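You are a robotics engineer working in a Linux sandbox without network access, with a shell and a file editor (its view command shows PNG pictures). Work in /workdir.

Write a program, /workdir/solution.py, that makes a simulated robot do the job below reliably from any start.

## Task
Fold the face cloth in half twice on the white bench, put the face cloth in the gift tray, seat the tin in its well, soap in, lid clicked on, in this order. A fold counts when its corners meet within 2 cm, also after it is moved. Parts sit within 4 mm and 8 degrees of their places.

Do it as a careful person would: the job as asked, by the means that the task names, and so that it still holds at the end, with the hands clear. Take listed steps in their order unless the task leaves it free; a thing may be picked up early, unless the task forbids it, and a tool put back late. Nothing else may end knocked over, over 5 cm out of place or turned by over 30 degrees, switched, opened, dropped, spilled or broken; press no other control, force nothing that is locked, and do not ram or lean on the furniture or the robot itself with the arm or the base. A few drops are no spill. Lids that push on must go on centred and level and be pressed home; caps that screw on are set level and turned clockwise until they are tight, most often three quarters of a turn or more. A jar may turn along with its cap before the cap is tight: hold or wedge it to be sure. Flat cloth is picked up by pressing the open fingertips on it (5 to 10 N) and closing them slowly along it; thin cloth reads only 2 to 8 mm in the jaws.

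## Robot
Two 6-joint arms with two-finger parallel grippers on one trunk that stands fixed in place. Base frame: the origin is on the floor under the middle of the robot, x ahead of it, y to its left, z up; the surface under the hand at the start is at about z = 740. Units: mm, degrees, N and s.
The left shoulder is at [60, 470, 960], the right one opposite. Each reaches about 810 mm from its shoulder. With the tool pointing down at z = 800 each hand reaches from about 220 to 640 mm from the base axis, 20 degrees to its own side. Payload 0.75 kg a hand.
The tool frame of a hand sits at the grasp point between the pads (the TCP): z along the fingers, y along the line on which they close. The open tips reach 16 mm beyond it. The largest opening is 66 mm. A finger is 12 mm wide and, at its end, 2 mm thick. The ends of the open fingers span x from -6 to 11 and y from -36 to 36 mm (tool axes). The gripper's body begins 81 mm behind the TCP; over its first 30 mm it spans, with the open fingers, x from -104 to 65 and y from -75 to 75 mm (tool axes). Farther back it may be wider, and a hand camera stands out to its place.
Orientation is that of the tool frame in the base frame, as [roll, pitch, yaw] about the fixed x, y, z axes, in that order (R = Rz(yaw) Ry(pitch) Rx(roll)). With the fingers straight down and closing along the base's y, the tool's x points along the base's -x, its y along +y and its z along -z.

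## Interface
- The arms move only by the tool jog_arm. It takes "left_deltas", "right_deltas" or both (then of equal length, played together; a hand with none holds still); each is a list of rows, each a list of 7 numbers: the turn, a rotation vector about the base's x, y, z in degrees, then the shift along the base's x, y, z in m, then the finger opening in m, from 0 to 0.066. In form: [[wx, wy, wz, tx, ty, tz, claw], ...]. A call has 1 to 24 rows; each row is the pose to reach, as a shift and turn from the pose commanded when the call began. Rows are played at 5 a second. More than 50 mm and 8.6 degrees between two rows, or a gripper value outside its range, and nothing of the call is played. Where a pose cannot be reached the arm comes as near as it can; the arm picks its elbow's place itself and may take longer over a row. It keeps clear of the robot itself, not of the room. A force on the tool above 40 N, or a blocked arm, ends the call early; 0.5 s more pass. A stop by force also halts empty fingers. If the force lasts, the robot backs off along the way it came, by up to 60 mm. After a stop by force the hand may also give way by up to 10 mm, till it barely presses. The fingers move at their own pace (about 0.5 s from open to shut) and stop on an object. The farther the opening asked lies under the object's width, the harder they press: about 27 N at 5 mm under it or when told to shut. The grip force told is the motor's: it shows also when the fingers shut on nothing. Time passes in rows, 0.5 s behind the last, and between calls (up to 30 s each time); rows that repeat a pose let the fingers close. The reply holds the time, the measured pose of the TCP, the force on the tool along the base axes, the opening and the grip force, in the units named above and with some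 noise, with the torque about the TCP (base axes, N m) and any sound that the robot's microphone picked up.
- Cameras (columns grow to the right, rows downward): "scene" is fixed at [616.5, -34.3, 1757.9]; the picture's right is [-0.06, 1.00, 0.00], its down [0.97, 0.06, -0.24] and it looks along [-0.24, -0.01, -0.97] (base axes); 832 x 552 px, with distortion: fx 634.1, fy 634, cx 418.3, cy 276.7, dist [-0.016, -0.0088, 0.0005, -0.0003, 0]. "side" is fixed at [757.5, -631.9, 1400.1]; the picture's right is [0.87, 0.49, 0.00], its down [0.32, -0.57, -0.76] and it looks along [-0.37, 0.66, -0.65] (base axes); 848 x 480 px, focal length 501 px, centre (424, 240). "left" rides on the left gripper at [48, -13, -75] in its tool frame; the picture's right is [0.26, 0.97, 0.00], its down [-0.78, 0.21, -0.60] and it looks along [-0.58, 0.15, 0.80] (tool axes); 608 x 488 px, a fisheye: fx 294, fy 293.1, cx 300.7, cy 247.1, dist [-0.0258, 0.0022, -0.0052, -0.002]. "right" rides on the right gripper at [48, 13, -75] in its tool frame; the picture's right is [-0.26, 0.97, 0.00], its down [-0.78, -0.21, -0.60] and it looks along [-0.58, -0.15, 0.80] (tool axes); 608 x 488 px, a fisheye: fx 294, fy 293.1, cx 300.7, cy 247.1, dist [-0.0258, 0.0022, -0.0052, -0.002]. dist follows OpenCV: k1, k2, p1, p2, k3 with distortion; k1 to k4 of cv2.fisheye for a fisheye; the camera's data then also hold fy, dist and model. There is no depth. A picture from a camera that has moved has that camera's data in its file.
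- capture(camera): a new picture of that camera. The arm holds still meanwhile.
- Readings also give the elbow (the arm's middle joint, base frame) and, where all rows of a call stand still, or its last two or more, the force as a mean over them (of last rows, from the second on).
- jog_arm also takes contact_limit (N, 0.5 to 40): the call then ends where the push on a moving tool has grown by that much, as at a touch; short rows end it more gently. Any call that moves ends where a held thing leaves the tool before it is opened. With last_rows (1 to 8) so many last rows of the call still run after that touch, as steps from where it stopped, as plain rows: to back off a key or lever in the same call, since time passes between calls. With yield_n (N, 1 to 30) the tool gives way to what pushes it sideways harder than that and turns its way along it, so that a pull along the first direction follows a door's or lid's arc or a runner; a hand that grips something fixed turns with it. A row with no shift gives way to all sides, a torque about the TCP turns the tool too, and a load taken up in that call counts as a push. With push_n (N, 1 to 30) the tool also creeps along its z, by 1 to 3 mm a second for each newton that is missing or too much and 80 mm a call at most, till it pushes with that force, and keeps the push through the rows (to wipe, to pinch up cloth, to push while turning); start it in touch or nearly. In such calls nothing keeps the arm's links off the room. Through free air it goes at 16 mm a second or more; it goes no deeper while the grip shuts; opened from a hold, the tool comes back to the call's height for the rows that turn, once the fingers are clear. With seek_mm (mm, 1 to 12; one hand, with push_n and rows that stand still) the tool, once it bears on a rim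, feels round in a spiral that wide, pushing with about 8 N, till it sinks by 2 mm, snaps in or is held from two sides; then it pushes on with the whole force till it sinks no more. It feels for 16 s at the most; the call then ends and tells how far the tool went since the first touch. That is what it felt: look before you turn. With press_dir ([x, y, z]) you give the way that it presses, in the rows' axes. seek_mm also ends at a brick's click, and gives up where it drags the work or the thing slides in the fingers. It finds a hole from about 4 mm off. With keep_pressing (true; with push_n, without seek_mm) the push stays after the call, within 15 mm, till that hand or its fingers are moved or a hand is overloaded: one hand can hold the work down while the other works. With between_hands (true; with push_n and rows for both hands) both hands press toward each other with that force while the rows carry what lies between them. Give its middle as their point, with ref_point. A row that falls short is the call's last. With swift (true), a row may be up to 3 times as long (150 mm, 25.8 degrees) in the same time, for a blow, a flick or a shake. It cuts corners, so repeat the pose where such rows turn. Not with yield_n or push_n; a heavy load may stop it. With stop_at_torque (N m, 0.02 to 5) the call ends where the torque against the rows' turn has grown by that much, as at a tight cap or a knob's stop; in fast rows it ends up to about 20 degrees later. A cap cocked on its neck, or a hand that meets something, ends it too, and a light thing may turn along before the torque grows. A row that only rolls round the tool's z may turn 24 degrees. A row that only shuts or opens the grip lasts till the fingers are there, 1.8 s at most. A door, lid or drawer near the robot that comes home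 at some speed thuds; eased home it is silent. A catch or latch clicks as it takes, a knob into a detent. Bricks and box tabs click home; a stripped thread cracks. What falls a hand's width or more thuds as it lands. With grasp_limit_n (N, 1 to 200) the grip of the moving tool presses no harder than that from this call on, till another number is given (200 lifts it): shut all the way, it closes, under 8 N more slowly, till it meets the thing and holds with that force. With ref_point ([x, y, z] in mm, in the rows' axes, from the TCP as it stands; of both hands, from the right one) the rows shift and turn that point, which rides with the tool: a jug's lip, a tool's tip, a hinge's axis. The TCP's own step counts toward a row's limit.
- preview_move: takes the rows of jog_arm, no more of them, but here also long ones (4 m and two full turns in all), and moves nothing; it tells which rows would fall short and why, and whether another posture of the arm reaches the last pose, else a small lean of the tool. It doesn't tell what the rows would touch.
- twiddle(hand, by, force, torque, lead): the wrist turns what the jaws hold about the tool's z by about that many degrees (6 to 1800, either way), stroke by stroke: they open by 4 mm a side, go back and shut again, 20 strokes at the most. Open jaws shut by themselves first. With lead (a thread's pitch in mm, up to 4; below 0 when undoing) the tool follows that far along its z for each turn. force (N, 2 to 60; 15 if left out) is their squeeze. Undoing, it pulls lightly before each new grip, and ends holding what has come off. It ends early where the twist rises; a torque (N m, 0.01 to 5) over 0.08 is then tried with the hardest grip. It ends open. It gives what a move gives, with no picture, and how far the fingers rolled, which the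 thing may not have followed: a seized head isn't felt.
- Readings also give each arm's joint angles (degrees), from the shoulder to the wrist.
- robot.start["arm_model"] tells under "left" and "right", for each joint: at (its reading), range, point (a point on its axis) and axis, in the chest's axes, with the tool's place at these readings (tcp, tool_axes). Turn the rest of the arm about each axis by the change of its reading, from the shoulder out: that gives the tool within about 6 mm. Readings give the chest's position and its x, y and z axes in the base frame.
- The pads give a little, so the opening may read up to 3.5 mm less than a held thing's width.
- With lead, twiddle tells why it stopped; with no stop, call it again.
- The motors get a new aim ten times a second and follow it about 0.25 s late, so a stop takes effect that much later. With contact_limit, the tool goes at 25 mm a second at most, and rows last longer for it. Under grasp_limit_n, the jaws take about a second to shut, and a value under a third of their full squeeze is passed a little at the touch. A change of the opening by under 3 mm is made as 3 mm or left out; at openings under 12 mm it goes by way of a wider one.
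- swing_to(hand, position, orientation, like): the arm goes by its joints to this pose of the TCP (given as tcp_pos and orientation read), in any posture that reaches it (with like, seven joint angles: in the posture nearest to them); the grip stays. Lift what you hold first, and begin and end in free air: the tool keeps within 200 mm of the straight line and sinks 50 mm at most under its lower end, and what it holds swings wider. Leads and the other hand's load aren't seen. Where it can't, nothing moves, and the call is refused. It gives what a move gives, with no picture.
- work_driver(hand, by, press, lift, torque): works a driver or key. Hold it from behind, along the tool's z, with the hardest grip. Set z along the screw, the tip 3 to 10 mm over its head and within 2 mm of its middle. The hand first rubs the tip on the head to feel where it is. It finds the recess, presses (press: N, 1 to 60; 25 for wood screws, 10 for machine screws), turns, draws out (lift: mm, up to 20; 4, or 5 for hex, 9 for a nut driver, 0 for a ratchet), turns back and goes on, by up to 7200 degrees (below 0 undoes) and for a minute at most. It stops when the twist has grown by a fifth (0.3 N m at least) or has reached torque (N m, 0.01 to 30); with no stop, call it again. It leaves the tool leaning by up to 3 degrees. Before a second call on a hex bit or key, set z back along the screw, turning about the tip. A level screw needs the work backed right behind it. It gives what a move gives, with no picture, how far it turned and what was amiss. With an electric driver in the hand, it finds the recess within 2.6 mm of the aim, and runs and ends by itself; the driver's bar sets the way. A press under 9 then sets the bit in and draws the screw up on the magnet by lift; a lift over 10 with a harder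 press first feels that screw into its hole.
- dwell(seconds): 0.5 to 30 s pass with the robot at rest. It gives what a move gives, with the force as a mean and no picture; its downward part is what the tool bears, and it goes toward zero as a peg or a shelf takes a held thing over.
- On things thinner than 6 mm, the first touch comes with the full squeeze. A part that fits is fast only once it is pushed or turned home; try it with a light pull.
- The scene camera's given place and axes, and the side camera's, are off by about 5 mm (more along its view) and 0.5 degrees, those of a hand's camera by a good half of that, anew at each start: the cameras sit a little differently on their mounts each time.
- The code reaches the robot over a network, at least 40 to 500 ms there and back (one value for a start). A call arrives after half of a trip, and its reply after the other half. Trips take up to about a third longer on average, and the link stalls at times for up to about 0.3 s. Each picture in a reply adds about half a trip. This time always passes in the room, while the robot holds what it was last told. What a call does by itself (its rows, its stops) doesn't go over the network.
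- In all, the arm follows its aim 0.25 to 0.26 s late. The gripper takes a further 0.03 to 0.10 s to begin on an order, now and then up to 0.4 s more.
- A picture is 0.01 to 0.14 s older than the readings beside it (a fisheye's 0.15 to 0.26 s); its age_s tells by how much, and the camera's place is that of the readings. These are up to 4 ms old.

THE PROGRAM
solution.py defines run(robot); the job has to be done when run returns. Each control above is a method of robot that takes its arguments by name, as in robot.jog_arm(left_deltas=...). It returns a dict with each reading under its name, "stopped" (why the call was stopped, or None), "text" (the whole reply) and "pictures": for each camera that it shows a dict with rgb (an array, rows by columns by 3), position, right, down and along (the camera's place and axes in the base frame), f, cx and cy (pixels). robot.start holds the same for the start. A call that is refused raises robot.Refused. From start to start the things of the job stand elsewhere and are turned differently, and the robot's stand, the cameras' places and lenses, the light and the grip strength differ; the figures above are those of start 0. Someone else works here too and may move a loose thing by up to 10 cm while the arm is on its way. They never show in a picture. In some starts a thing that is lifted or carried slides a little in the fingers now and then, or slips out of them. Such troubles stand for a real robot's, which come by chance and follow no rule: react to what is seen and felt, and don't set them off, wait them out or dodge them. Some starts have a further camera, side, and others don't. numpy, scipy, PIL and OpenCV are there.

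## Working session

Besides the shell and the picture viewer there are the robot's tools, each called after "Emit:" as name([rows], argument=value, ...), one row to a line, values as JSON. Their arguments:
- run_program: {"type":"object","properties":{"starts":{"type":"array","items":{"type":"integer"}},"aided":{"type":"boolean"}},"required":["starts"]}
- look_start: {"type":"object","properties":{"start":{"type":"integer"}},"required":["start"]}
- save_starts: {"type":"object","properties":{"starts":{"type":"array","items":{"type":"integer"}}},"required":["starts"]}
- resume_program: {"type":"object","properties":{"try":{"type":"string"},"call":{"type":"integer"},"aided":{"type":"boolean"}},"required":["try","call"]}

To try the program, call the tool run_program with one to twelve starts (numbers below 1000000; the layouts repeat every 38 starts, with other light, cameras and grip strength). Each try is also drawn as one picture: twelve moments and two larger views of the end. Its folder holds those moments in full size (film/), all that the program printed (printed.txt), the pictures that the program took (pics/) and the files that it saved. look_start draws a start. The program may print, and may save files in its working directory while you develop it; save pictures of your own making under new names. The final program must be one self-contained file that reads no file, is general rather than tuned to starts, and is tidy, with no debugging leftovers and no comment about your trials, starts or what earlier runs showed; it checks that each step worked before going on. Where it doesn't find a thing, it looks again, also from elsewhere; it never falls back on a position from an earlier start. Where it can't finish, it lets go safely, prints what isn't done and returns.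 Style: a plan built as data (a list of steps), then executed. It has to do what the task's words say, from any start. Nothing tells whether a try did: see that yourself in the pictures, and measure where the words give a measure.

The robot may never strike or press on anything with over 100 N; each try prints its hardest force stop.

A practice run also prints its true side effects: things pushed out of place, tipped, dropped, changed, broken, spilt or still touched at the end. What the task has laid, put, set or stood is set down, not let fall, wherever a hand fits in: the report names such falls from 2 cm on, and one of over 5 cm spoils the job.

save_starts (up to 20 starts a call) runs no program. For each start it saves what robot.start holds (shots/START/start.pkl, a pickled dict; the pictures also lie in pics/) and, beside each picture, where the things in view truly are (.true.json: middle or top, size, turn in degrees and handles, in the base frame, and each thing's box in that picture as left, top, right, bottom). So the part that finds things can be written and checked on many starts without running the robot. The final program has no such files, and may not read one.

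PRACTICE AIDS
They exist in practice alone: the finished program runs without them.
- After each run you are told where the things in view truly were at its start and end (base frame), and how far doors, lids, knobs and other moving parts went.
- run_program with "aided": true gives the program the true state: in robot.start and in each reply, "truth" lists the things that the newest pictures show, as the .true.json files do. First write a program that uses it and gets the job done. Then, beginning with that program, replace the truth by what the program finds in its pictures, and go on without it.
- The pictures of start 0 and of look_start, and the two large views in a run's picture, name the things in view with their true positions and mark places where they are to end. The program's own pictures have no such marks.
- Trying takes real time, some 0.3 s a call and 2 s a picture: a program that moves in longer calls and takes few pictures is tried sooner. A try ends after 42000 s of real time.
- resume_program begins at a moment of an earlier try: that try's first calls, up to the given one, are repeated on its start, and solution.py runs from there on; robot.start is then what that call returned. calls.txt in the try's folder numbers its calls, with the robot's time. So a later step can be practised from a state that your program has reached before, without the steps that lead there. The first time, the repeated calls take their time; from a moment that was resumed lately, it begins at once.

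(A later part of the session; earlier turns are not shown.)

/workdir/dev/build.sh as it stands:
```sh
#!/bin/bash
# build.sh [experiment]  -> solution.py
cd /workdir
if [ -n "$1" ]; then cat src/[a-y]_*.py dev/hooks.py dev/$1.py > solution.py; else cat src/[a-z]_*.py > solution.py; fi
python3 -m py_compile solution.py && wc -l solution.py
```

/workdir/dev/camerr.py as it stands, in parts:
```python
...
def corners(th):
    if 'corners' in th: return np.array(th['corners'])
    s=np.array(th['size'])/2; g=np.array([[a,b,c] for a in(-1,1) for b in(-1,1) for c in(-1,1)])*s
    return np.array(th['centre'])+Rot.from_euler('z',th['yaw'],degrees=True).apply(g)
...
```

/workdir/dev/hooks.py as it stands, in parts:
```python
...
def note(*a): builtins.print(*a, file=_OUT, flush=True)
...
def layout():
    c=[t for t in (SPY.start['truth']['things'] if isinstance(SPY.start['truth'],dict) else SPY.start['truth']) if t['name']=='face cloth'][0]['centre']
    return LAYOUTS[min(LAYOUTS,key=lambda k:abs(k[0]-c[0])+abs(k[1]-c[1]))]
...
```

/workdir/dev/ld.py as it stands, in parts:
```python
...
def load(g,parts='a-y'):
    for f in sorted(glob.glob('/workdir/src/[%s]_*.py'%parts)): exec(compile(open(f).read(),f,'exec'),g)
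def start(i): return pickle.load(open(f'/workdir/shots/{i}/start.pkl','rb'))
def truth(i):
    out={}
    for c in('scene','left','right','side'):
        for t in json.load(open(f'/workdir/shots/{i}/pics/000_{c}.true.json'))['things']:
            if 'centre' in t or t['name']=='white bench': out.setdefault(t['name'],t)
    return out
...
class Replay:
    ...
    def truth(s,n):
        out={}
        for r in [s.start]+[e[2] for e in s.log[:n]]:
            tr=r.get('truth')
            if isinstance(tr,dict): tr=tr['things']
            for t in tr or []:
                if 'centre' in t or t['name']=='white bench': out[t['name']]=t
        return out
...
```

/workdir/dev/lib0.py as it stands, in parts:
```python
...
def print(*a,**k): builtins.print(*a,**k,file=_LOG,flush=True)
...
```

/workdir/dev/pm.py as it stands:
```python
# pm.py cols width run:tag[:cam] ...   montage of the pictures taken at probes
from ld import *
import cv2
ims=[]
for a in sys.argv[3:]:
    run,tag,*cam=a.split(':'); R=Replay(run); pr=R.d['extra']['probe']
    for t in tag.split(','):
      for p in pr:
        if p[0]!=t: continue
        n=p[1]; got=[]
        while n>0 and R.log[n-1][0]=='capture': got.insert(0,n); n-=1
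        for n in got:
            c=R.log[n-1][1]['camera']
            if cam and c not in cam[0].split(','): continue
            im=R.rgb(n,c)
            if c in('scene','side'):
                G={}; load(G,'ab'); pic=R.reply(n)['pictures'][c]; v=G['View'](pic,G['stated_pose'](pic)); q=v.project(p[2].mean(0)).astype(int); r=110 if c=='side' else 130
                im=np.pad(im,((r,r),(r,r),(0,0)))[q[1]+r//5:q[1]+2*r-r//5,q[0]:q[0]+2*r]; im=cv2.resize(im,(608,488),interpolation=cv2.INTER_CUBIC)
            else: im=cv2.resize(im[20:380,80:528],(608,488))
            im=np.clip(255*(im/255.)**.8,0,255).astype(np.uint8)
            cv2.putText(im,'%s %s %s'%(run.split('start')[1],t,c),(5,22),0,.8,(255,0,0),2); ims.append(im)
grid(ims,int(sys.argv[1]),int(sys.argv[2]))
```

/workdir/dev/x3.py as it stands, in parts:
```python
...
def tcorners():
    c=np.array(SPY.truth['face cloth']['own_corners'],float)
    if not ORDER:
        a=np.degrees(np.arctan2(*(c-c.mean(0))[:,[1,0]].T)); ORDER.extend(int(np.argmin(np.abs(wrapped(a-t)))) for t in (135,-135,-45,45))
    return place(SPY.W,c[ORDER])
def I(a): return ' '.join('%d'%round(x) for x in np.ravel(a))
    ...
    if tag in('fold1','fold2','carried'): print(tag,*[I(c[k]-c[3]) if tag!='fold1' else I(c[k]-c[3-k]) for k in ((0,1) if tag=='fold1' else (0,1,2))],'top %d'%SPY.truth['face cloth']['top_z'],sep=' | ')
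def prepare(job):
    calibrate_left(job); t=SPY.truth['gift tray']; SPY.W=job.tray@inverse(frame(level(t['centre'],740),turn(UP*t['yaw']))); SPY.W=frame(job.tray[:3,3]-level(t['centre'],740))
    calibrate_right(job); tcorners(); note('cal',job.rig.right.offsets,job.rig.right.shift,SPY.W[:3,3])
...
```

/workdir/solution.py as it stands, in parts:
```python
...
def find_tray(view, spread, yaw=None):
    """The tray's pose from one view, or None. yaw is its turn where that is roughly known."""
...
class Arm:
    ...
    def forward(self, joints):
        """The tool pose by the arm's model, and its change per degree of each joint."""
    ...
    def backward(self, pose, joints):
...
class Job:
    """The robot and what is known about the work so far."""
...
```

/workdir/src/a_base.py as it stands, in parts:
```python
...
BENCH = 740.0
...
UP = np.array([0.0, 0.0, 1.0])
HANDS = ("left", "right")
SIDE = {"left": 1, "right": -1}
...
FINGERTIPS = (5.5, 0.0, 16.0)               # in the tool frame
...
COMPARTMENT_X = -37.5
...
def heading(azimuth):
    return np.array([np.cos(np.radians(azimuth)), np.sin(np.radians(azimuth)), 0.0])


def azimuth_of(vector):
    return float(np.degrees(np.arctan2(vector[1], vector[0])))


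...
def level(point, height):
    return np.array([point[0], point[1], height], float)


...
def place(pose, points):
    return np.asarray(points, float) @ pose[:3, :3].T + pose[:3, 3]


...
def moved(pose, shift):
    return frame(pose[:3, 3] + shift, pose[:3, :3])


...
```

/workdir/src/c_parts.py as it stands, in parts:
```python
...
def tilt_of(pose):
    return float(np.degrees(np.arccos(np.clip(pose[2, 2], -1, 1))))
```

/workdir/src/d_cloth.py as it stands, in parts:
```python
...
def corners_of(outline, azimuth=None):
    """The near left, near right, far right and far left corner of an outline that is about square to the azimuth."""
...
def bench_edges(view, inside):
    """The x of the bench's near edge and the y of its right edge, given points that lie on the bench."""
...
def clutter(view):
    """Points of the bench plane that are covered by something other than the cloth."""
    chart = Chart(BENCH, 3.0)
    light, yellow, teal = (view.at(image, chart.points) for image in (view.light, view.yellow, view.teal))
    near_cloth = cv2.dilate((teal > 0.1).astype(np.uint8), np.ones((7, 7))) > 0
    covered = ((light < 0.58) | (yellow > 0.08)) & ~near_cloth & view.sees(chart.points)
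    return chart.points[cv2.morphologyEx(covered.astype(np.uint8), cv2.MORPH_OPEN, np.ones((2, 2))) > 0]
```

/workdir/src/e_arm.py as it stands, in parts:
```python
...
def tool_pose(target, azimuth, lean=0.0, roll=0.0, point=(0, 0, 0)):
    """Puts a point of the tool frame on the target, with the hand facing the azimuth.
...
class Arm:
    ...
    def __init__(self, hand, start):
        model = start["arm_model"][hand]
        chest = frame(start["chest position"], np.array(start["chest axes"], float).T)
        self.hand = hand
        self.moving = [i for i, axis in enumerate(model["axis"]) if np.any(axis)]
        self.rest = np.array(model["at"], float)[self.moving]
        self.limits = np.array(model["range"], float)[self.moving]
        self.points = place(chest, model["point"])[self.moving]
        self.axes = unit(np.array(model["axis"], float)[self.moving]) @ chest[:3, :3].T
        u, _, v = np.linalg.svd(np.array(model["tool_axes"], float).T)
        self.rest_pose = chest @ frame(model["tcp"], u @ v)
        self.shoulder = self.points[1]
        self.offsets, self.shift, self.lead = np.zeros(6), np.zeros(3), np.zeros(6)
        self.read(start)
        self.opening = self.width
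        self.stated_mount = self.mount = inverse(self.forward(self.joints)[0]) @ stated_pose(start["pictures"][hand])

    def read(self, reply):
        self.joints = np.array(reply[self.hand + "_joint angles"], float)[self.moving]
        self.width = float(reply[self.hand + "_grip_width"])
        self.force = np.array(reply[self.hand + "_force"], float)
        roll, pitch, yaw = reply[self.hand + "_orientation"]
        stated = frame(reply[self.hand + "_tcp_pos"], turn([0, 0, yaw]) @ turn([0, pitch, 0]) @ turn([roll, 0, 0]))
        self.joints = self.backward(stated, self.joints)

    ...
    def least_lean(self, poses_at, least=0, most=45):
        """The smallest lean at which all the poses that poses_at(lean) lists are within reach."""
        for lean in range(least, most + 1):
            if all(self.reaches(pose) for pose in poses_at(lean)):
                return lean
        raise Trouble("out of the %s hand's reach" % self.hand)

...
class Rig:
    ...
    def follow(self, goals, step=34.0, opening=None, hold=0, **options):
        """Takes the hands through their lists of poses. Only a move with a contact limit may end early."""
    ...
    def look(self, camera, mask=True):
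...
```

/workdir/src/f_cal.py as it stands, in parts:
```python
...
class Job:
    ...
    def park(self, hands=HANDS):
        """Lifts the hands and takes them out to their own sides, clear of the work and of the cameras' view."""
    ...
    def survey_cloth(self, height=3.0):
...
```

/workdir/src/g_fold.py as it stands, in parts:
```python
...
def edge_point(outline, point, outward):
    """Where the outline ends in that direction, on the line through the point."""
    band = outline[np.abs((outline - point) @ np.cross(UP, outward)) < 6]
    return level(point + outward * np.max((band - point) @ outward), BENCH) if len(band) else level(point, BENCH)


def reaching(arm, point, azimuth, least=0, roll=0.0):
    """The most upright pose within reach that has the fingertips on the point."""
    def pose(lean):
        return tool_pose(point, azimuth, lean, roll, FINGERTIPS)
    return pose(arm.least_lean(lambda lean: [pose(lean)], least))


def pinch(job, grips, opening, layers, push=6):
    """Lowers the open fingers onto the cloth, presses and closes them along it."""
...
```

View /workdir/dev/img/a.png

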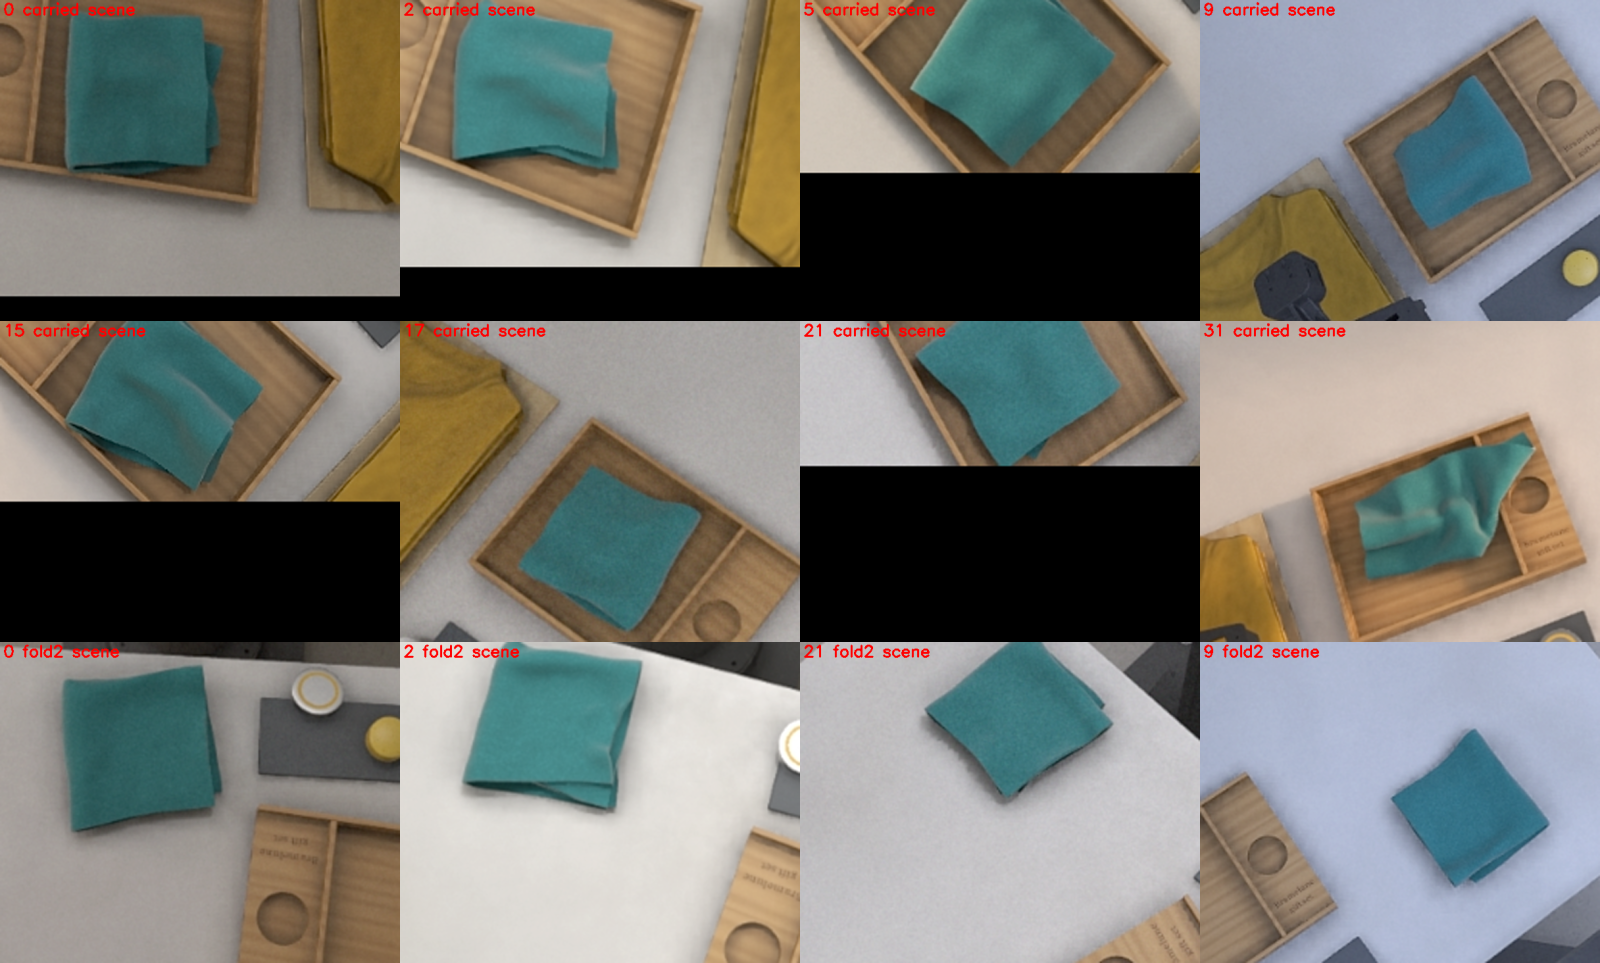

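```bash
cd /workdir
cp src/g_fold.py dev/g_fold_old.py
cat > dev/x4.py <<'E'
Q=dict(opA=40,rollA=35,offA=0,inA=20,opB=60,pushB=9,rollB=35,offB=0,opC=60,outC=8,rollC=14,still=0,lowA=12,lowB=18)
DRAPE=((200,150),(165,135),(125,115),(80,85),(40,50),(12,18),(0,0))
def probe(job,tag,data=None):
    rig=job.rig
    cams={'pinchA':['left'],'hangA':['side'],'downA':['right'],'pinchB':['right'],'hangB':['scene','side'],'downB':['right'],'pinchC':['left'],'hangC':['side'],'downC':['left'],'carried':['scene']}.get(tag,[])
    for c in cams: rig.look(c if c!='side' or 'side' in rig.fixed else 'scene')
    if tag in('fold1','fold2') and 'side' in rig.fixed: rig.look('side')
    c=tcorners(); tips={h:place(a.pose,FINGERTIPS) for h,a in rig.arms.items()}
    SPY.extra.setdefault('probe',[]).append((tag,len(SPY.log),c,tips,{h:a.width for h,a in rig.arms.items()},data,SPY.truth['face cloth']['top_z']))
    note('##',tag,c.round().tolist(),tips)
    if tag in('fold1','fold2','carried'): print(tag,*[I(c[k]-c[3]) if tag!='fold1' else I(c[k]-c[3-k]) for k in ((0,1) if tag=='fold1' else (0,1,2))],'top %d'%SPY.truth['face cloth']['top_z'],sep=' | ')
def both(st): return {h:[s[h] for s in st] for h in HANDS}
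def pair(rig,middle,azimuth,span,roll=0):
    return {h:reaching(rig.arms[h],middle+SIDE[h]*heading(azimuth+90)*span/2,azimuth-90*SIDE[h],10,SIDE[h]*roll) for h in HANDS}
def draw_near(job):
    rig=job.rig; outline=job.survey_cloth(); corners=corners_of(outline)
    job.edge,right_edge=bench_edges(job.scene,outline)
    things=clutter(job.scene); things=things[(things[:,0]>job.edge+20)&(things[:,0]<job.edge+340)&(things[:,1]>outline[:,1].mean())]
    job.left_limit=max(min(20,things[:,1].min(initial=1e3)-30),right_edge+320)
    job.size=(np.linalg.norm(corners[3]-corners[0])+np.linalg.norm(corners[2]-corners[1]))/2
    azimuth=azimuth_of(corners[0]-corners[1])-90; ahead,grips=heading(azimuth),{}
    for hand,corner in zip(HANDS,corners):
        point=edge_point(outline,corner-SIDE[hand]*heading(azimuth+90)*20,-ahead)+ahead*10
        grips[hand]=reaching(rig.arms[hand],point,azimuth-90*SIDE[hand],10,SIDE[hand]*3)
    rig.follow({h:[moved(grips[h],UP*110)] for h in HANDS},opening=40)
    pinch(job,grips,40,1)
    rig.follow({h:[moved(grips[h],UP*30)] for h in HANDS},step=15)
    span=np.linalg.norm(corners[0]-corners[1])-40
    x=max(job.edge-20,min(corners[:2,0].min()-25,290))
    rig.follow(both([pair(rig,np.array([x+8,job.left_limit-151,BENCH+28]),0,span,20),pair(rig,np.array([x,job.left_limit-151,BENCH+18]),0,span,30)]),step=20,hold=1)
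    rig.grip(HANDS,24)
    rig.follow(both([pair(rig,np.array([x-25,job.left_limit-151,BENCH+55]),0,span,30),pair(rig,np.array([x,job.left_limit-151,BENCH+130]),0,span,0)]),step=25)
def foldA(job):
    rig=job.rig; outline=job.survey_cloth(); corners=corners_of(outline); probe(job,'drawn',corners)
    azimuth=azimuth_of(corners[3]-corners[2])-90; ahead,across=heading(azimuth),heading(azimuth+90); grips={}; pts={}
    for hand,corner in zip(HANDS,corners[:1:-1]):
        pts[hand]=edge_point(outline,corner-ahead*(job.size/2-Q['offA']),SIDE[hand]*across)-SIDE[hand]*across*Q['inA']
        grips[hand]=reaching(rig.arms[hand],pts[hand],azimuth-90*SIDE[hand],10)
    rig.follow({h:[moved(grips[h],UP*110)] for h in HANDS},opening=Q['opA'])
    pinch(job,grips,Q['opA'],1)
    probe(job,'pinchA',pts)
    span=np.linalg.norm(pts['left']-pts['right']); mid=(pts['left']+pts['right'])/2
    end=np.array([job.edge+40,job.left_limit-151,BENCH+Q['lowA']])
    rig.follow(both([pair(rig,mid+UP*60,azimuth,span),pair(rig,mid+UP*150+ahead*20,azimuth,span,20),pair(rig,end+[200,0,150],0,span,35)]),step=20,hold=2)
    probe(job,'hangA')
    rig.follow(both([pair(rig,end+[a,0,h],0,span,35+(Q['rollA']-35)*(1-a/200)) for a,h in DRAPE[1:]]),step=18,hold=1)
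    probe(job,'downA')
    rig.grip(HANDS,24)
    back=-np.sin(np.radians(Q['rollA']))*heading(0)+np.cos(np.radians(Q['rollA']))*UP
    rig.follow(both([pair(rig,end+back*40,0,span,Q['rollA']),pair(rig,end+back*40+UP*80,0,span,0)]),step=20)
def foldB(job):
    rig,arm=job.rig,job.rig.right; outline=job.survey_cloth(6.0); corners=corners_of(outline); probe(job,'fold1',corners)
    azimuth=azimuth_of(corners[3]-corners[2])-90; across=heading(azimuth+90)
    point=level(corners.mean(0),BENCH)-across*Q['offB']
    grip=reaching(arm,point,azimuth); lean=tilt_of(grip@np.diag([1,-1,-1,1]))
    rig.follow({'right':[moved(grip,UP*90)]},opening=Q['opB'])
    pinch(job,{'right':grip},Q['opB'],2,Q['pushB'])
    probe(job,'pinchB',point)
    end=np.array([job.edge+40,job.left_limit-85,BENCH+Q['lowB']])
    rig.follow({'right':[moved(grip,UP*150)]},step=18,hold=2)
    probe(job,'hangB')
    rig.follow({'right':[reaching(arm,end+[200,0,150],90,0,-35)]},step=20,hold=1)
    rig.follow({'right':[reaching(arm,end+[a,0,h],90,0,-(35+(Q['rollB']-35)*(1-a/200))) for a,h in DRAPE[1:]]},step=18,hold=1)
    probe(job,'downB')
    rig.grip(['right'],34)
    back=-np.sin(np.radians(Q['rollB']))*heading(0)+np.cos(np.radians(Q['rollB']))*UP
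    rig.follow({'right':[reaching(arm,end+back*50,90,0,-Q['rollB']),reaching(arm,end+back*50+UP*80,60)]},step=20)
def carryC(job):
    rig,arm=job.rig,job.rig.left; outline=job.survey_cloth(10.0); corners=corners_of(outline); probe(job,'fold2',corners)
    azimuth=azimuth_of(corners[0]-corners[1])-90; ahead=heading(azimuth); r=Q['rollC']
    half=Q['opC']/2*np.array([np.cos(np.radians(r)),np.sin(np.radians(r))])
    point=edge_point(outline,corners[:2].mean(0),-ahead)+ahead*(half[0]-Q['outC'])+UP*half[1]
    yaw=azimuth_of(job.tray[:3,0])+90
    lean=arm.least_lean(lambda l:[tool_pose(point,azimuth-90,l,r,FINGERTIPS)],5)
    grip=reaching(arm,point,azimuth-90,lean,r)
    rig.follow({'left':[moved(grip,UP*90)]},opening=Q['opC'])
    pinch(job,{'left':grip},Q['opC'],4,8)
    probe(job,'pinchC',point)
    rig.follow({'left':[reaching(arm,point+UP*60+ahead*10,azimuth-90,lean,r),reaching(arm,point+UP*185+ahead*40,azimuth-90,lean,30)]},step=18,hold=1)
    probe(job,'hangC')
    path=[reaching(arm,place(job.tray,(COMPARTMENT_X-60+a,0,h)),yaw,lean,-(r+(30-r)*a/150)) for a,h in ((170,190),(150,160),(115,125),(75,95),(38,62),(12,35),(0,20))]
    rig.follow({'left':path[:1]},step=22,hold=1)
    rig.follow({'left':path[1:]},step=16,hold=1)
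    probe(job,'downC')
    rig.grip(['left'],40)
    rig.follow({'left':[moved(path[-1],UP*35+heading(yaw+90)*12),moved(path[-1],UP*100)]},step=20)
    job.park(); probe(job,'carried')
def experiment(job):
    V={0:{},2:dict(opA=30,opB=50),5:dict(opA=50,opB=66),9:dict(rollA=15,rollB=15),15:dict(opA=50,opB=66,pushB=12),17:dict(rollA=15,rollB=15,opB=50),21:dict(opA=34,opB=44),37:dict(opB=66,pushB=6)}.get(layout(),{})
    Q.update(V); print(V)
    prepare(job); draw_near(job); foldA(job); foldB(job); carryC(job)
E
python3 - <<'E'
import numpy as np,sys
sys.path.insert(0,'/workdir/dev')
G={}; exec(open('/workdir/src/a_base.py').read(),G); exec(open('/workdir/src/e_arm.py').read(),G)
for nm,az,r in (('left',-90,35),('right',90,-35),('left tray',0,-30)):
    print(nm,G['tool_pose'](np.zeros(3),az,0,r)[:3,2].round(2))
E
dev/build.sh x4
```

```text
left [ 0.57  0.   -0.82]
right [ 0.57 -0.   -0.82]
left tray [ 0.   -0.5  -0.87]
1134 solution.py
```

```bash
cd /workdir; python3 - <<'E'
s=open('dev/x4.py').read()
s=s.replace("yaw=azimuth_of(job.tray[:3,0])+90","yaw=azimuth_of(job.tray[:3,0])")
s=s.replace("path=[reaching(arm,place(job.tray,(COMPARTMENT_X-60+a,0,h)),yaw,lean,-(r+(30-r)*a/150)) for a,h in ((170,190),(150,160),(115,125),(75,95),(38,62),(12,35),(0,20))]",
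"path=[reaching(arm,place(job.tray,(COMPARTMENT_X,a-60,h)),yaw,lean,r+(40-r)*min(a,120)/120) for a,h in ((140,180),(135,150),(110,120),(75,92),(38,60),(12,35),(0,20))]")
s=s.replace("moved(path[-1],UP*35+heading(yaw+90)*12)","moved(path[-1],UP*35-heading(yaw+90)*12)")
open('dev/x4.py','w').write(s)
E
dev/build.sh x4
```

```text
1134 solution.py
```

Emit:
run_program(starts=[0,2,5,9,15,17,21,37], aided=true)

```text
start 0: the program ran to its end; ended at 0 s after 0 calls; force stops 0; side effects: none; picture: runs/012_start0/film.png
truly, at the start (base frame, mm): face cloth middle [528.0, -172.0, 743.0], its own corners [[333.0, -66.0, 743.0], [420.0, -355.0, 743.0], [712.0, -274.0, 743.0], [626.0, 15.0, 743.0]], 100% lying open; white bench top [680.0, 190.0, 740.0], turned -90.0 degrees; gift tray top [572.0, 247.0, 745.0], turned -95.0 degrees; gift tray middle [569.0, 210.0, 754.0], turned -95.0 degrees; soap tin middle [330.0, 313.0, 760.0], turned -129.0 degrees; round soap middle [366.0, 205.0, 758.0], turned 90.0 degrees; soap tin lid middle [318.0, 130.0, 752.0], turned -172.0 degrees; tin board middle [366.0, 205.0, 743.0], turned -90.0 degrees; folded yellow t-shirt middle [504.0, 556.0, 775.0], turned -89.0 degrees
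truly, at the end (base frame, mm): face cloth middle [528.0, -172.0, 743.0], its own corners [[333.0, -66.0, 743.0], [420.0, -355.0, 743.0], [712.0, -274.0, 743.0], [626.0, 15.0, 743.0]], 100% lying open; white bench top [680.0, 190.0, 740.0], turned -90.0 degrees; gift tray top [572.0, 247.0, 745.0], turned -95.0 degrees; gift tray middle [569.0, 210.0, 754.0], turned -95.0 degrees; soap tin middle [330.0, 313.0, 760.0], turned -129.0 degrees; round soap middle [366.0, 205.0, 758.0], turned 90.0 degrees; soap tin lid middle [318.0, 130.0, 752.0], turned -172.0 degrees; tin board middle [366.0, 205.0, 743.0], turned -90.0 degrees; folded yellow t-shirt middle [504.0, 556.0, 775.0], turned -89.0 degrees
{}
NameError: name 'prepare' is not defined

start 2: the program ran to its end; ended at 0 s after 0 calls; force stops 0; side effects: none; picture: runs/012_start2/film.png
truly, at the start (base frame, mm): face cloth middle [535.0, -55.0, 743.0], its own corners [[354.0, 73.0, 743.0], [406.0, -224.0, 743.0], [706.0, -178.0, 743.0], [654.0, 119.0, 743.0]], 100% lying open; white bench top [680.0, 290.0, 740.0], turned -90.0 degrees; gift tray top [560.0, 337.0, 745.0], turned -95.0 degrees; gift tray middle [557.0, 300.0, 754.0], turned -95.0 degrees; soap tin middle [366.0, 395.0, 760.0], turned 90.0 degrees; round soap middle [366.0, 305.0, 758.0], turned 90.0 degrees; soap tin lid middle [340.0, 192.0, 752.0], turned 126.0 degrees; tin board middle [366.0, 305.0, 743.0], turned -90.0 degrees; folded yellow t-shirt middle [503.0, 656.0, 775.0], turned -89.0 degrees; folded yellow t-shirt middle [520.0, 661.0, 755.0], turned -91.0 degrees; shirt board middle [510.0, 660.0, 743.0], turned -90.0 degrees
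truly, at the end (base frame, mm): face cloth middle [535.0, -55.0, 743.0], its own corners [[354.0, 73.0, 743.0], [406.0, -224.0, 743.0], [706.0, -178.0, 743.0], [654.0, 119.0, 743.0]], 100% lying open; white bench top [680.0, 290.0, 740.0], turned -90.0 degrees; gift tray top [560.0, 337.0, 745.0], turned -95.0 degrees; gift tray middle [557.0, 300.0, 754.0], turned -95.0 degrees; soap tin middle [366.0, 395.0, 760.0], turned 90.0 degrees; round soap middle [366.0, 305.0, 758.0], turned 90.0 degrees; soap tin lid middle [340.0, 192.0, 752.0], turned 126.0 degrees; tin board middle [366.0, 305.0, 743.0], turned -90.0 degrees; folded yellow t-shirt middle [503.0, 656.0, 775.0], turned -89.0 degrees; folded yellow t-shirt middle [520.0, 661.0, 755.0], turned -91.0 degrees; shirt board middle [510.0, 660.0, 743.0], turned -90.0 degrees
{'opA': 30, 'opB': 50}
NameError: name 'prepare' is not defined

start 5: the program ran to its end; ended at 0 s after 0 calls; force stops 0; side effects: none; picture: runs/012_start5/film.png
truly, at the start (base frame, mm): face cloth middle [569.0, -114.0, 743.0], its own corners [[411.0, 41.0, 743.0], [414.0, -261.0, 743.0], [718.0, -263.0, 743.0], [714.0, 39.0, 743.0]], 100% lying open; white bench top [730.0, 290.0, 740.0], turned -90.0 degrees; gift tray top [622.0, 327.0, 745.0], turned -88.0 degrees; gift tray middle [623.0, 290.0, 754.0], turned -88.0 degrees; soap tin middle [409.0, 383.0, 760.0], turned 87.0 degrees; round soap middle [404.0, 293.0, 758.0], turned 87.0 degrees; soap tin lid middle [399.0, 203.0, 752.0], turned 87.0 degrees; tin board middle [404.0, 293.0, 743.0], turned -93.0 degrees
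truly, at the end (base frame, mm): face cloth middle [569.0, -114.0, 743.0], its own corners [[411.0, 41.0, 743.0], [414.0, -261.0, 743.0], [718.0, -263.0, 743.0], [714.0, 39.0, 743.0]], 100% lying open; white bench top [730.0, 290.0, 740.0], turned -90.0 degrees; gift tray top [622.0, 327.0, 745.0], turned -88.0 degrees; gift tray middle [623.0, 290.0, 754.0], turned -88.0 degrees; soap tin middle [409.0, 383.0, 760.0], turned 87.0 degrees; round soap middle [404.0, 293.0, 758.0], turned 87.0 degrees; soap tin lid middle [399.0, 203.0, 752.0], turned 87.0 degrees; tin board middle [404.0, 293.0, 743.0], turned -93.0 degrees
{'opA': 50, 'opB': 66}
NameError: name 'prepare' is not defined

start 9: the program ran to its end; ended at 0 s after 0 calls; force stops 0; side effects: none; picture: runs/012_start9/film.png
truly, at the start (base frame, mm): face cloth middle [456.0, -69.0, 743.0], its own corners [[299.0, 87.0, 743.0], [300.0, -215.0, 743.0], [604.0, -219.0, 743.0], [602.0, 83.0, 743.0]], 100% lying open; white bench top [630.0, 290.0, 740.0], turned -90.0 degrees; gift tray top [520.0, 356.0, 745.0], turned -91.0 degrees; gift tray middle [519.0, 318.0, 754.0], turned -91.0 degrees; soap tin middle [289.0, 445.0, 759.0], turned -29.0 degrees; round soap middle [316.0, 305.0, 758.0], turned 90.0 degrees; soap tin lid middle [274.0, 185.0, 751.0], turned -123.0 degrees; tin board middle [316.0, 305.0, 743.0], turned -90.0 degrees; folded yellow t-shirt middle [453.0, 656.0, 775.0], turned -89.0 degrees; folded yellow t-shirt middle [470.0, 661.0, 755.0], turned -91.0 degrees; shirt board middle [460.0, 660.0, 743.0], turned -90.0 degrees
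truly, at the end (base frame, mm): face cloth middle [456.0, -69.0, 743.0], its own corners [[299.0, 87.0, 743.0], [300.0, -215.0, 743.0], [604.0, -219.0, 743.0], [602.0, 83.0, 743.0]], 100% lying open; white bench top [630.0, 290.0, 740.0], turned -90.0 degrees; gift tray top [520.0, 356.0, 745.0], turned -91.0 degrees; gift tray middle [519.0, 318.0, 754.0], turned -91.0 degrees; soap tin middle [289.0, 445.0, 759.0], turned -29.0 degrees; round soap middle [316.0, 305.0, 758.0], turned 90.0 degrees; soap tin lid middle [274.0, 185.0, 751.0], turned -123.0 degrees; tin board middle [316.0, 305.0, 743.0], turned -90.0 degrees; folded yellow t-shirt middle [453.0, 656.0, 775.0], turned -89.0 degrees; folded yellow t-shirt middle [470.0, 661.0, 755.0], turned -91.0 degrees; shirt board middle [460.0, 660.0, 743.0], turned -90.0 degrees
{'rollA': 15, 'rollB': 15}
NameError: name 'prepare' is not defined

start 15: the program ran to its end; ended at 0 s after 0 calls; force stops 0; side effects: none; picture: runs/012_start15/film.png
truly, at the start (base frame, mm): face cloth middle [480.0, -226.0, 743.0], its own corners [[315.0, -78.0, 743.0], [332.0, -380.0, 743.0], [636.0, -368.0, 743.0], [618.0, -66.0, 743.0]], 100% lying open; white bench top [680.0, 190.0, 740.0], turned -90.0 degrees; gift tray top [572.0, 248.0, 745.0], turned -85.0 degrees; gift tray middle [575.0, 211.0, 754.0], turned -85.0 degrees; soap tin middle [332.0, 336.0, 760.0], turned -1.0 degrees; round soap middle [349.0, 231.0, 758.0], turned 88.0 degrees; soap tin lid middle [347.0, 141.0, 752.0], turned 88.0 degrees; tin board middle [349.0, 231.0, 743.0], turned -92.0 degrees; folded yellow t-shirt middle [503.0, 556.0, 775.0], turned -89.0 degrees; folded yellow t-shirt middle [520.0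, 561.0, 755.0], turned -91.0 degrees
truly, at the end (base frame, mm): face cloth middle [480.0, -226.0, 743.0], its own corners [[315.0, -78.0, 743.0], [332.0, -380.0, 743.0], [636.0, -368.0, 743.0], [618.0, -66.0, 743.0]], 100% lying open; white bench top [680.0, 190.0, 740.0], turned -90.0 degrees; gift tray top [572.0, 248.0, 745.0], turned -85.0 degrees; gift tray middle [575.0, 211.0, 754.0], turned -85.0 degrees; soap tin middle [332.0, 336.0, 760.0], turned -1.0 degrees; round soap middle [349.0, 231.0, 758.0], turned 88.0 degrees; soap tin lid middle [347.0, 141.0, 752.0], turned 88.0 degrees; tin board middle [349.0, 231.0, 743.0], turned -92.0 degrees; folded yellow t-shirt middle [503.0, 556.0, 775.0], turned -89.0 degrees; folded yellow t-shirt middle [520.0, 561.0, 755.0], turned -91.0 degrees
{'opA': 50, 'opB': 66, 'pushB': 12}
NameError: name 'prepare' is not defined

start 17: the program ran to its end; ended at 0 s after 0 calls; force stops 0; side effects: none; picture: runs/012_start17/film.png
truly, at the start (base frame, mm): face cloth middle [486.0, -248.0, 743.0], its own corners [[281.0, -165.0, 743.0], [399.0, -442.0, 743.0], [681.0, -328.0, 743.0], [562.0, -51.0, 743.0]], 100% lying open; white bench top [630.0, 140.0, 740.0], turned -90.0 degrees; gift tray top [530.0, 193.0, 745.0], turned -90.0 degrees; gift tray middle [530.0, 156.0, 754.0], turned -90.0 degrees; soap tin middle [291.0, 289.0, 760.0], turned -168.0 degrees; round soap middle [316.0, 155.0, 758.0], turned 90.0 degrees; soap tin lid middle [300.0, 79.0, 752.0], turned -33.0 degrees; tin board middle [316.0, 155.0, 743.0], turned -90.0 degrees; folded yellow t-shirt middle [454.0, 506.0, 775.0], turned -89.0 degrees; folded yellow t-shirt middle [471.0, 511.0, 755.0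], turned -91.0 degrees; shirt board middle [460.0, 510.0, 743.0], turned -90.0 degrees
truly, at the end (base frame, mm): face cloth middle [486.0, -248.0, 743.0], its own corners [[281.0, -165.0, 743.0], [399.0, -442.0, 743.0], [681.0, -328.0, 743.0], [562.0, -51.0, 743.0]], 100% lying open; white bench top [630.0, 140.0, 740.0], turned -90.0 degrees; gift tray top [530.0, 193.0, 745.0], turned -90.0 degrees; gift tray middle [530.0, 156.0, 754.0], turned -90.0 degrees; soap tin middle [291.0, 289.0, 760.0], turned -168.0 degrees; round soap middle [316.0, 155.0, 758.0], turned 90.0 degrees; soap tin lid middle [300.0, 79.0, 752.0], turned -33.0 degrees; tin board middle [316.0, 155.0, 743.0], turned -90.0 degrees; folded yellow t-shirt middle [454.0, 506.0, 775.0], turned -89.0 degrees; folded yellow t-shirt middle [471.0, 511.0, 755.0], turned -91.0 degrees; shirt board middle [460.0, 510.0, 743.0], turned -90.0 degrees
{'rollA': 15, 'rollB': 15, 'opB': 50}
NameError: name 'prepare' is not defined

start 21: the program ran to its end; ended at 0 s after 0 calls; force stops 0; side effects: none; picture: runs/012_start21/film.png
truly, at the start (base frame, mm): face cloth middle [504.0, -21.0, 743.0], its own corners [[371.0, 157.0, 743.0], [328.0, -142.0, 743.0], [628.0, -191.0, 743.0], [671.0, 108.0, 743.0]], 100% lying open; white bench top [680.0, 340.0, 740.0], turned -90.0 degrees; gift tray top [582.0, 378.0, 745.0], turned -105.0 degrees; gift tray middle [573.0, 342.0, 754.0], turned -105.0 degrees; soap tin middle [313.0, 427.0, 759.0], turned -143.0 degrees; round soap middle [361.0, 349.0, 758.0], turned 91.0 degrees; soap tin lid middle [306.0, 267.0, 751.0], turned -110.0 degrees; tin board middle [361.0, 349.0, 743.0], turned -89.0 degrees
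truly, at the end (base frame, mm): face cloth middle [504.0, -21.0, 743.0], its own corners [[371.0, 157.0, 743.0], [328.0, -142.0, 743.0], [628.0, -191.0, 743.0], [671.0, 108.0, 743.0]], 100% lying open; white bench top [680.0, 340.0, 740.0], turned -90.0 degrees; gift tray top [582.0, 378.0, 745.0], turned -105.0 degrees; gift tray middle [573.0, 342.0, 754.0], turned -105.0 degrees; soap tin middle [313.0, 427.0, 759.0], turned -143.0 degrees; round soap middle [361.0, 349.0, 758.0], turned 91.0 degrees; soap tin lid middle [306.0, 267.0, 751.0], turned -110.0 degrees; tin board middle [361.0, 349.0, 743.0], turned -89.0 degrees
{'opA': 34, 'opB': 44}
NameError: name 'prepare' is not defined

start 37: the program ran to its end; ended at 0 s after 0 calls; force stops 0; side effects: none; picture: runs/012_start37/film.png
truly, at the start (base frame, mm): face cloth middle [532.0, -252.0, 743.0], its own corners [[369.0, -102.0, 743.0], [382.0, -403.0, 743.0], [686.0, -396.0, 743.0], [672.0, -95.0, 743.0]], 100% lying open; white bench top [680.0, 140.0, 740.0], turned -90.0 degrees; gift tray top [575.0, 181.0, 745.0], turned -97.0 degrees; gift tray middle [571.0, 144.0, 754.0], turned -97.0 degrees; soap tin middle [346.0, 227.0, 760.0], turned 19.0 degrees; round soap middle [366.0, 155.0, 758.0], turned 90.0 degrees; soap tin lid middle [333.0, 16.0, 750.0], turned 111.0 degrees; tin board middle [366.0, 155.0, 743.0], turned -90.0 degrees
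truly, at the end (base frame, mm): face cloth middle [532.0, -252.0, 743.0], its own corners [[369.0, -102.0, 743.0], [382.0, -403.0, 743.0], [686.0, -396.0, 743.0], [672.0, -95.0, 743.0]], 100% lying open; white bench top [680.0, 140.0, 740.0], turned -90.0 degrees; gift tray top [575.0, 181.0, 745.0], turned -97.0 degrees; gift tray middle [571.0, 144.0, 754.0], turned -97.0 degrees; soap tin middle [346.0, 227.0, 760.0], turned 19.0 degrees; round soap middle [366.0, 155.0, 758.0], turned 90.0 degrees; soap tin lid middle [333.0, 16.0, 750.0], turned 111.0 degrees; tin board middle [366.0, 155.0, 743.0], turned -90.0 degrees
{'opB': 66, 'pushB': 6}
NameError: name 'prepare' is not defined
```

```bash
cd /workdir; python3 - <<'E'
s=open('dev/x3.py').read()
i=s.index('def prepare'); j=s.index('def experiment')
open('dev/hooks.py','a').write(s[i:j])
E
cat > dev/lint.py <<'E'
import ast,builtins,symtable,sys
src=open('/workdir/solution.py').read(); top=symtable.symtable(src,'s','exec')
known={s.get_name() for s in top.get_symbols() if s.is_assigned() or s.is_imported() or s.is_namespace()}|set(dir(builtins))|{'SPY'}
used=set()
def walk(t):
    for s in t.get_symbols():
        if s.is_referenced() and (s.is_global() or t is top):
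            used.add(s.get_name())
            if s.get_name() not in known: print('UNDEFINED',s.get_name(),'in',t.get_name())
        elif t.get_type()=='function' and s.is_local() and not s.is_referenced() and not s.is_parameter() and not s.get_name().startswith('_') and not any(s.get_name() in [x.get_name() for x in c.get_symbols()] for c in t.get_children()) and len(sys.argv)>1: print('unused local',s.get_name(),'in',t.get_name())
    for c in t.get_children(): walk(c)
walk(top)
if len(sys.argv)>1: print('unused',sorted(known-set(dir(builtins))-used))
E
sed -i 's|python3 -m py_compile solution.py \&\& wc -l solution.py|python3 -m py_compile solution.py \&\& python3 dev/lint.py \&\& wc -l solution.py|' dev/build.sh; dev/build.sh x4
```

```text
UNDEFINED tcorners in prepare
UNDEFINED tcorners in probe
UNDEFINED I in probe
1137 solution.py
```

```bash
cd /workdir; python3 - <<'E'
s=open('dev/x3.py').read()
open('dev/hooks.py','a').write(s[:s.index('def probe')])
E
dev/build.sh x4
cat > dev/mock.py <<'E'
"""Kinematic stand-in: follows commands exactly; pictures are those of the start."""
import pickle, numpy as np, copy
class Refused(Exception): pass
class Mock:
    Refused=Refused
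    def __init__(s,G,n):
        s.G=G; s.start=pickle.load(open('/workdir/shots/%d/start.pkl'%n,'rb')); s.arms={h:G['Arm'](h,s.start) for h in G['HANDS']}
        s.state=dict(s.start); s.time=0; s.worst=[]; s.calls=0
    def jog_arm(s,**k):
        G=s.G; s.calls+=1
        for h,a in s.arms.items():
            rows=k.get(h+'_deltas')
            if rows is None: continue
            assert 1<=len(rows)<=24
            p0=a.forward(a.joints)[0]; last=p0
            for r in rows:
                p=G['nudged'](p0,np.r_[np.array(r[3:6])*1000,r[:3]]); g=G['step_between'](last,p); last=p
                if np.linalg.norm(g[:3])>50 or np.linalg.norm(g[3:])>8.6 or not 0<=r[6]<=0.066: raise Refused('row too long')
                a.joints=a.backward(p,a.joints); e=np.linalg.norm(G['step_between'](a.forward(a.joints)[0],p))
                out=np.maximum(a.limits[:,0]-a.joints,a.joints-a.limits[:,1])
                if e>1 or out.max()>-2: s.worst.append((s.calls,h,round(e),int(out.argmax()),round(out.max()),p[:3,3].round().tolist()))
            p=a.forward(a.joints)[0]; R=p[:3,:3]; q=np.zeros(7); q[a.moving]=a.joints
            s.state.update({h+'_joint angles':q,h+'_tcp_pos':p[:3,3],h+'_grip_width':max(rows[-1][6]*1000,5),h+'_force':[0,0,10.],
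              h+'_orientation':np.degrees([np.arctan2(R[2,1],R[2,2]),-np.arcsin(R[2,0]),np.arctan2(R[1,0],R[0,0])])})
            n=len(rows)
        s.time+=n/5+.5; return {**s.state,'time':s.time,'stopped':None,'pictures':{},'text':''}
    def capture(s,camera):
        G=s.G; pic=dict(s.start['pictures'][camera])
        if camera in s.arms:
            a=s.arms[camera]; p=a.forward(a.joints)[0]@a.stated_mount; pic.update(position=p[:3,3],right=p[:3,0],down=p[:3,1],along=p[:3,2])
        return {'pictures':{camera:pic},'stopped':None}
E
cat > dev/m4.py <<'E'
import sys,json,traceback; sys.path.insert(0,'/workdir/dev'); from mock import *
import os; os.chdir('/tmp')
G={}; exec(open('/workdir/solution.py').read(),G); globals().update({k:v for k,v in G.items() if k[0]!='_'})
G['probe']=lambda *a,**k:None
def rect(c,w,h,az=0):
    P=[c+heading(az)*a*w/2+heading(az+90)*b*h/2 for a,b in((-1,1),(-1,-1),(1,-1),(1,1),(-1,1))]
    return np.vstack([np.linspace(p,q,int(np.linalg.norm(q-p)),endpoint=False) for p,q in zip(P,P[1:])])
for n in map(int,sys.argv[1:]) if sys.argv[1:] else range(38):
    m=Mock(G,n); job=Job(m); real=job.survey_cloth
    try:
        job.park(); job.tray=find_tray(job.rig.look('scene'),[15,15,8,.5,.5,5]).pose
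        draw_near(job); ll=job.left_limit; e=job.edge
        for f,o in((foldA,rect(np.array([max(e-20,290)+140,ll-151,743]),304,302)),(foldB,rect(np.array([e+100,ll-151,743]),152,302)),(carryC,rect(np.array([e+100,ll-85,743]),152,152))):
            job.survey_cloth=lambda h=3,o=o:(job.park(),o)[1]; f(job)
        print(n,e,ll,'t %d'%m.time,m.worst[:1],len(m.worst))
    except Exception: print(n,job.edge,job.left_limit,[l.strip()[:60] for l in traceback.format_exc().split('\n') if 'line' in l or 'Error' in l or 'Trouble' in l][1:3],traceback.format_exc().split('\n')[-2])
E
ls shots | wc -l; python3 dev/m4.py 2>&1 | cut -c1-200
```

```text
1144 solution.py
38
0 270.0 20 t 124 [] 0
1 228.0 -23.0 t 125 [] 0
2 276.0 20 t 125 [] 0
3 276.0 -112.0 ['File "<string>", line 1091, in foldA', 'File "<string>", line 875, in reaching'] Trouble: out of the left hand's reach
4 278.0 20 t 124 [] 0
5 326.0 20 t 125 [] 0
6 282.0 -120.0 ['File "<string>", line 1091, in foldA', 'File "<string>", line 875, in reaching'] Trouble: out of the left hand's reach
7 288.0 1.0 t 125 [] 0
8 288.0 -130.0 ['File "<string>", line 1091, in foldA', 'File "<string>", line 875, in reaching'] Trouble: out of the left hand's reach
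9 230.0 -14.0 t 127 [] 0
10 284.0 20 t 124 [] 0
11 278.0 -110.0 ['File "<string>", line 1091, in foldA', 'File "<string>", line 875, in reaching'] Trouble: out of the left hand's reach
Traceback (most recent call last):
  File "<string>", line 670, in jog
  File "/workdir/dev/mock.py", line 18, in jog_arm
    if np.linalg.norm(g[:3])>50 or np.linalg.norm(g[3:])>8.6 or not 0<=r[6]<=0.066: raise Refused('row too long')
                                                                                    ^^^^^^^^^^^^^^^^^^^^^^^^^^^^^
mock.Refused: row too long

During handling of the above exception, another exception occurred:

Traceback (most recent call last):
  File "/workdir/dev/m4.py", line 11, in <module>
    job.park(); job.tray=find_tray(job.rig.look('scene'),[15,15,8,.5,.5,5]).pose
    ~~~~~~~~^^
  File "<string>", line 756, in park
  File "<string>", line 696, in follow
  File "<string>", line 672, in jog
Trouble: move refused: row too long

During handling of the above exception, another exception occurred:

Traceback (most recent call last):
  File "/workdir/dev/m4.py", line 16, in <module>
    except Exception: print(n,job.edge,job.left_limit,[l.strip()[:60] for l in traceback.format_exc().split('\n') if 'line' in l or 'Error' in l or 'Trouble' in l][1:3],traceback.format_exc().split('\
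                              ^^^^^^^^
AttributeError: 'Job' object has no attribute 'edge'
```

```bash
cd /workdir; sed -i 's/        self.opening = self.width$/        self.opening = float(np.clip(self.width, 0, OPEN))/' src/e_arm.py; dev/build.sh x4
python3 - <<'E'
s=open('/workdir/dev/m4.py').read()
s=s.replace("        draw_near(job);","""        T=[t for t in json.load(open('/workdir/shots/%d/pics/000_scene.true.json'%n))['things']]
        tr=place(job.tray,[(a*151,b*111,0) for a in(-1,1) for b in np.linspace(-1,1,9)])
        G['clutter']=lambda v:np.vstack([tr]+[np.array(t['centre'])-[0,30,0] for t in T if 'centre' in t and t['name'] in('soap tin','soap tin lid','round soap')]+[np.array(t['centre'])-[0,135,0] for t in T if 'centre' in t and t['name']=='tin board'])
        draw_near(job);""")
s=s.replace("print(n,e,ll,'t %d'%m.time,m.worst[:1],len(m.worst))","print('%d:%d,%d'%(n,e,ll),m.worst[:1] or '',end=' ')")
open('/workdir/dev/m4.py','w').write(s)
E
ls shots/0/pics | head -3; python3 dev/m4.py 2>&1 | cut -c1-1500
```

```text
1144 solution.py
000_left.json
000_left.png
000_left.true.json
0:270,20  1:228,-27  2:276,20  3:276,-1  4:278,20  5:326,20  6:282,14  7:288,-5  8:288,-10  9:230,20  10:284,20  11:278,20  12:268,20  13:222,20  14:326,90  15:274,10  16:278,8  17 232.0 -20.952089394395102 ['File "<string>", line 1077, in draw_near', 'File "<string>", line 875, in reaching'] Trouble: out of the left hand's reach
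18:340,20  19 278.0 13.0 ['File "<string>", line 1077, in draw_near', 'File "<string>", line 875, in reaching'] Trouble: out of the left hand's reach
20:274,-10  21:276,34  22:286,20  23:282,20  24:280,20  25:276,18  26:274,20  27:274,20  28:288,20  29:280,10  30:238,34  31:232,20  32:288,20  33:268,20  34:270,17  35:330,20  36:286,20  37 292.0 -50.415463569703576 ['File "<string>", line 1077, in draw_near', 'File "<string>", line 875, in reaching'] Trouble: out of the left hand's reach
```

```bash
cd /workdir; sed -n 1077p solution.py; python3 - <<'E'
s=open('/workdir/dev/m4.py').read()
s=s.replace("        draw_near(job);","""        C=np.array([t for t in T if t['name']=='face cloth'][0]['own_corners'],float); job.scene=job.rig.look('scene')
        job.survey_cloth=lambda h=3:rect(C.mean(0),303,303,(azimuth_of(C[1]-C[0])+45)%90-45)
        draw_near(job);""")
open('/workdir/dev/m4.py','w').write(s)
E
python3 dev/m4.py 2>&1 | cut -c1-1500
```

```text
        grips[hand]=reaching(rig.arms[hand],point,azimuth-90*SIDE[hand],10,SIDE[hand]*3)
0:270,20  1:228,-27  2:276,20  3:276,-1  4:278,20  5:326,20  6:282,14  7:288,-5  8:288,-10  9:230,20  10:284,20  11:278,20  12:268,20  13:222,20  14:326,84  15:274,10  16:278,8  17:232,-20 [(18, 'right', 0, 5, 29, [240.0, -298.0, 845.0])] 18:340,20  19:278,13  20:274,-10  21:276,34  22:286,20  23:282,20  24:280,20  25:276,18  26:274,20  27:274,20  28:288,20  29:280,10  30:238,34  31:232,20  32:288,20  33:268,20  34:270,17  35:330,20  36:286,20  37:292,-50 [(18, 'right', 0, 5, 1, [267.0, -328.0, 829.0])] 
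```

```bash
cd /workdir; cat > /tmp/a.py <<'E'
import sys; sys.path.insert(0,'/workdir/dev'); from mock import *
import os; os.chdir('/tmp')
G={}; exec(open('/workdir/solution.py').read(),G); globals().update({k:v for k,v in G.items() if k[0]!='_'})
m=Mock(G,17); a=m.arms['right']; print(a.limits.T, a.joints)
for roll in (0,10,20,30):
  for lean in (0,10):
    print(roll,lean,a.backward(tool_pose(np.array([240,-322,760.]),90,lean,-roll,FINGERTIPS),a.joints))
E
python3 /tmp/a.py
```

```text
[[-175. -104.    2. -175. -105. -175.]
 [ 175.   70.  178.  175.  126.  175.]] [52.4 18.4 75.9  0.  86.9 52. ]
0 0 [ 40.5   9.3 145.2  -0.1  25.5 -49.5]
0 10 [ 32.8   7.4 149.8  26.1  19.2 -81.7]
10 0 [ 47.2   7.1 150.7 -26.   17.  -18.3]
10 10 [ 39.1   5.1 155.8  16.4   5.3 -68. ]
20 0 [ 55.3   7.6 155.3 -72.2  17.2  35.1]
20 10 [ 47.3   5.7 161.1  44.1 -10.8 -89.5]
30 0 [ 64.9  11.4 158.6 -97.4  27.2  69.8]
30 10 [  57.7   10.6  164.9 -136.5   28.1  100.7]
```

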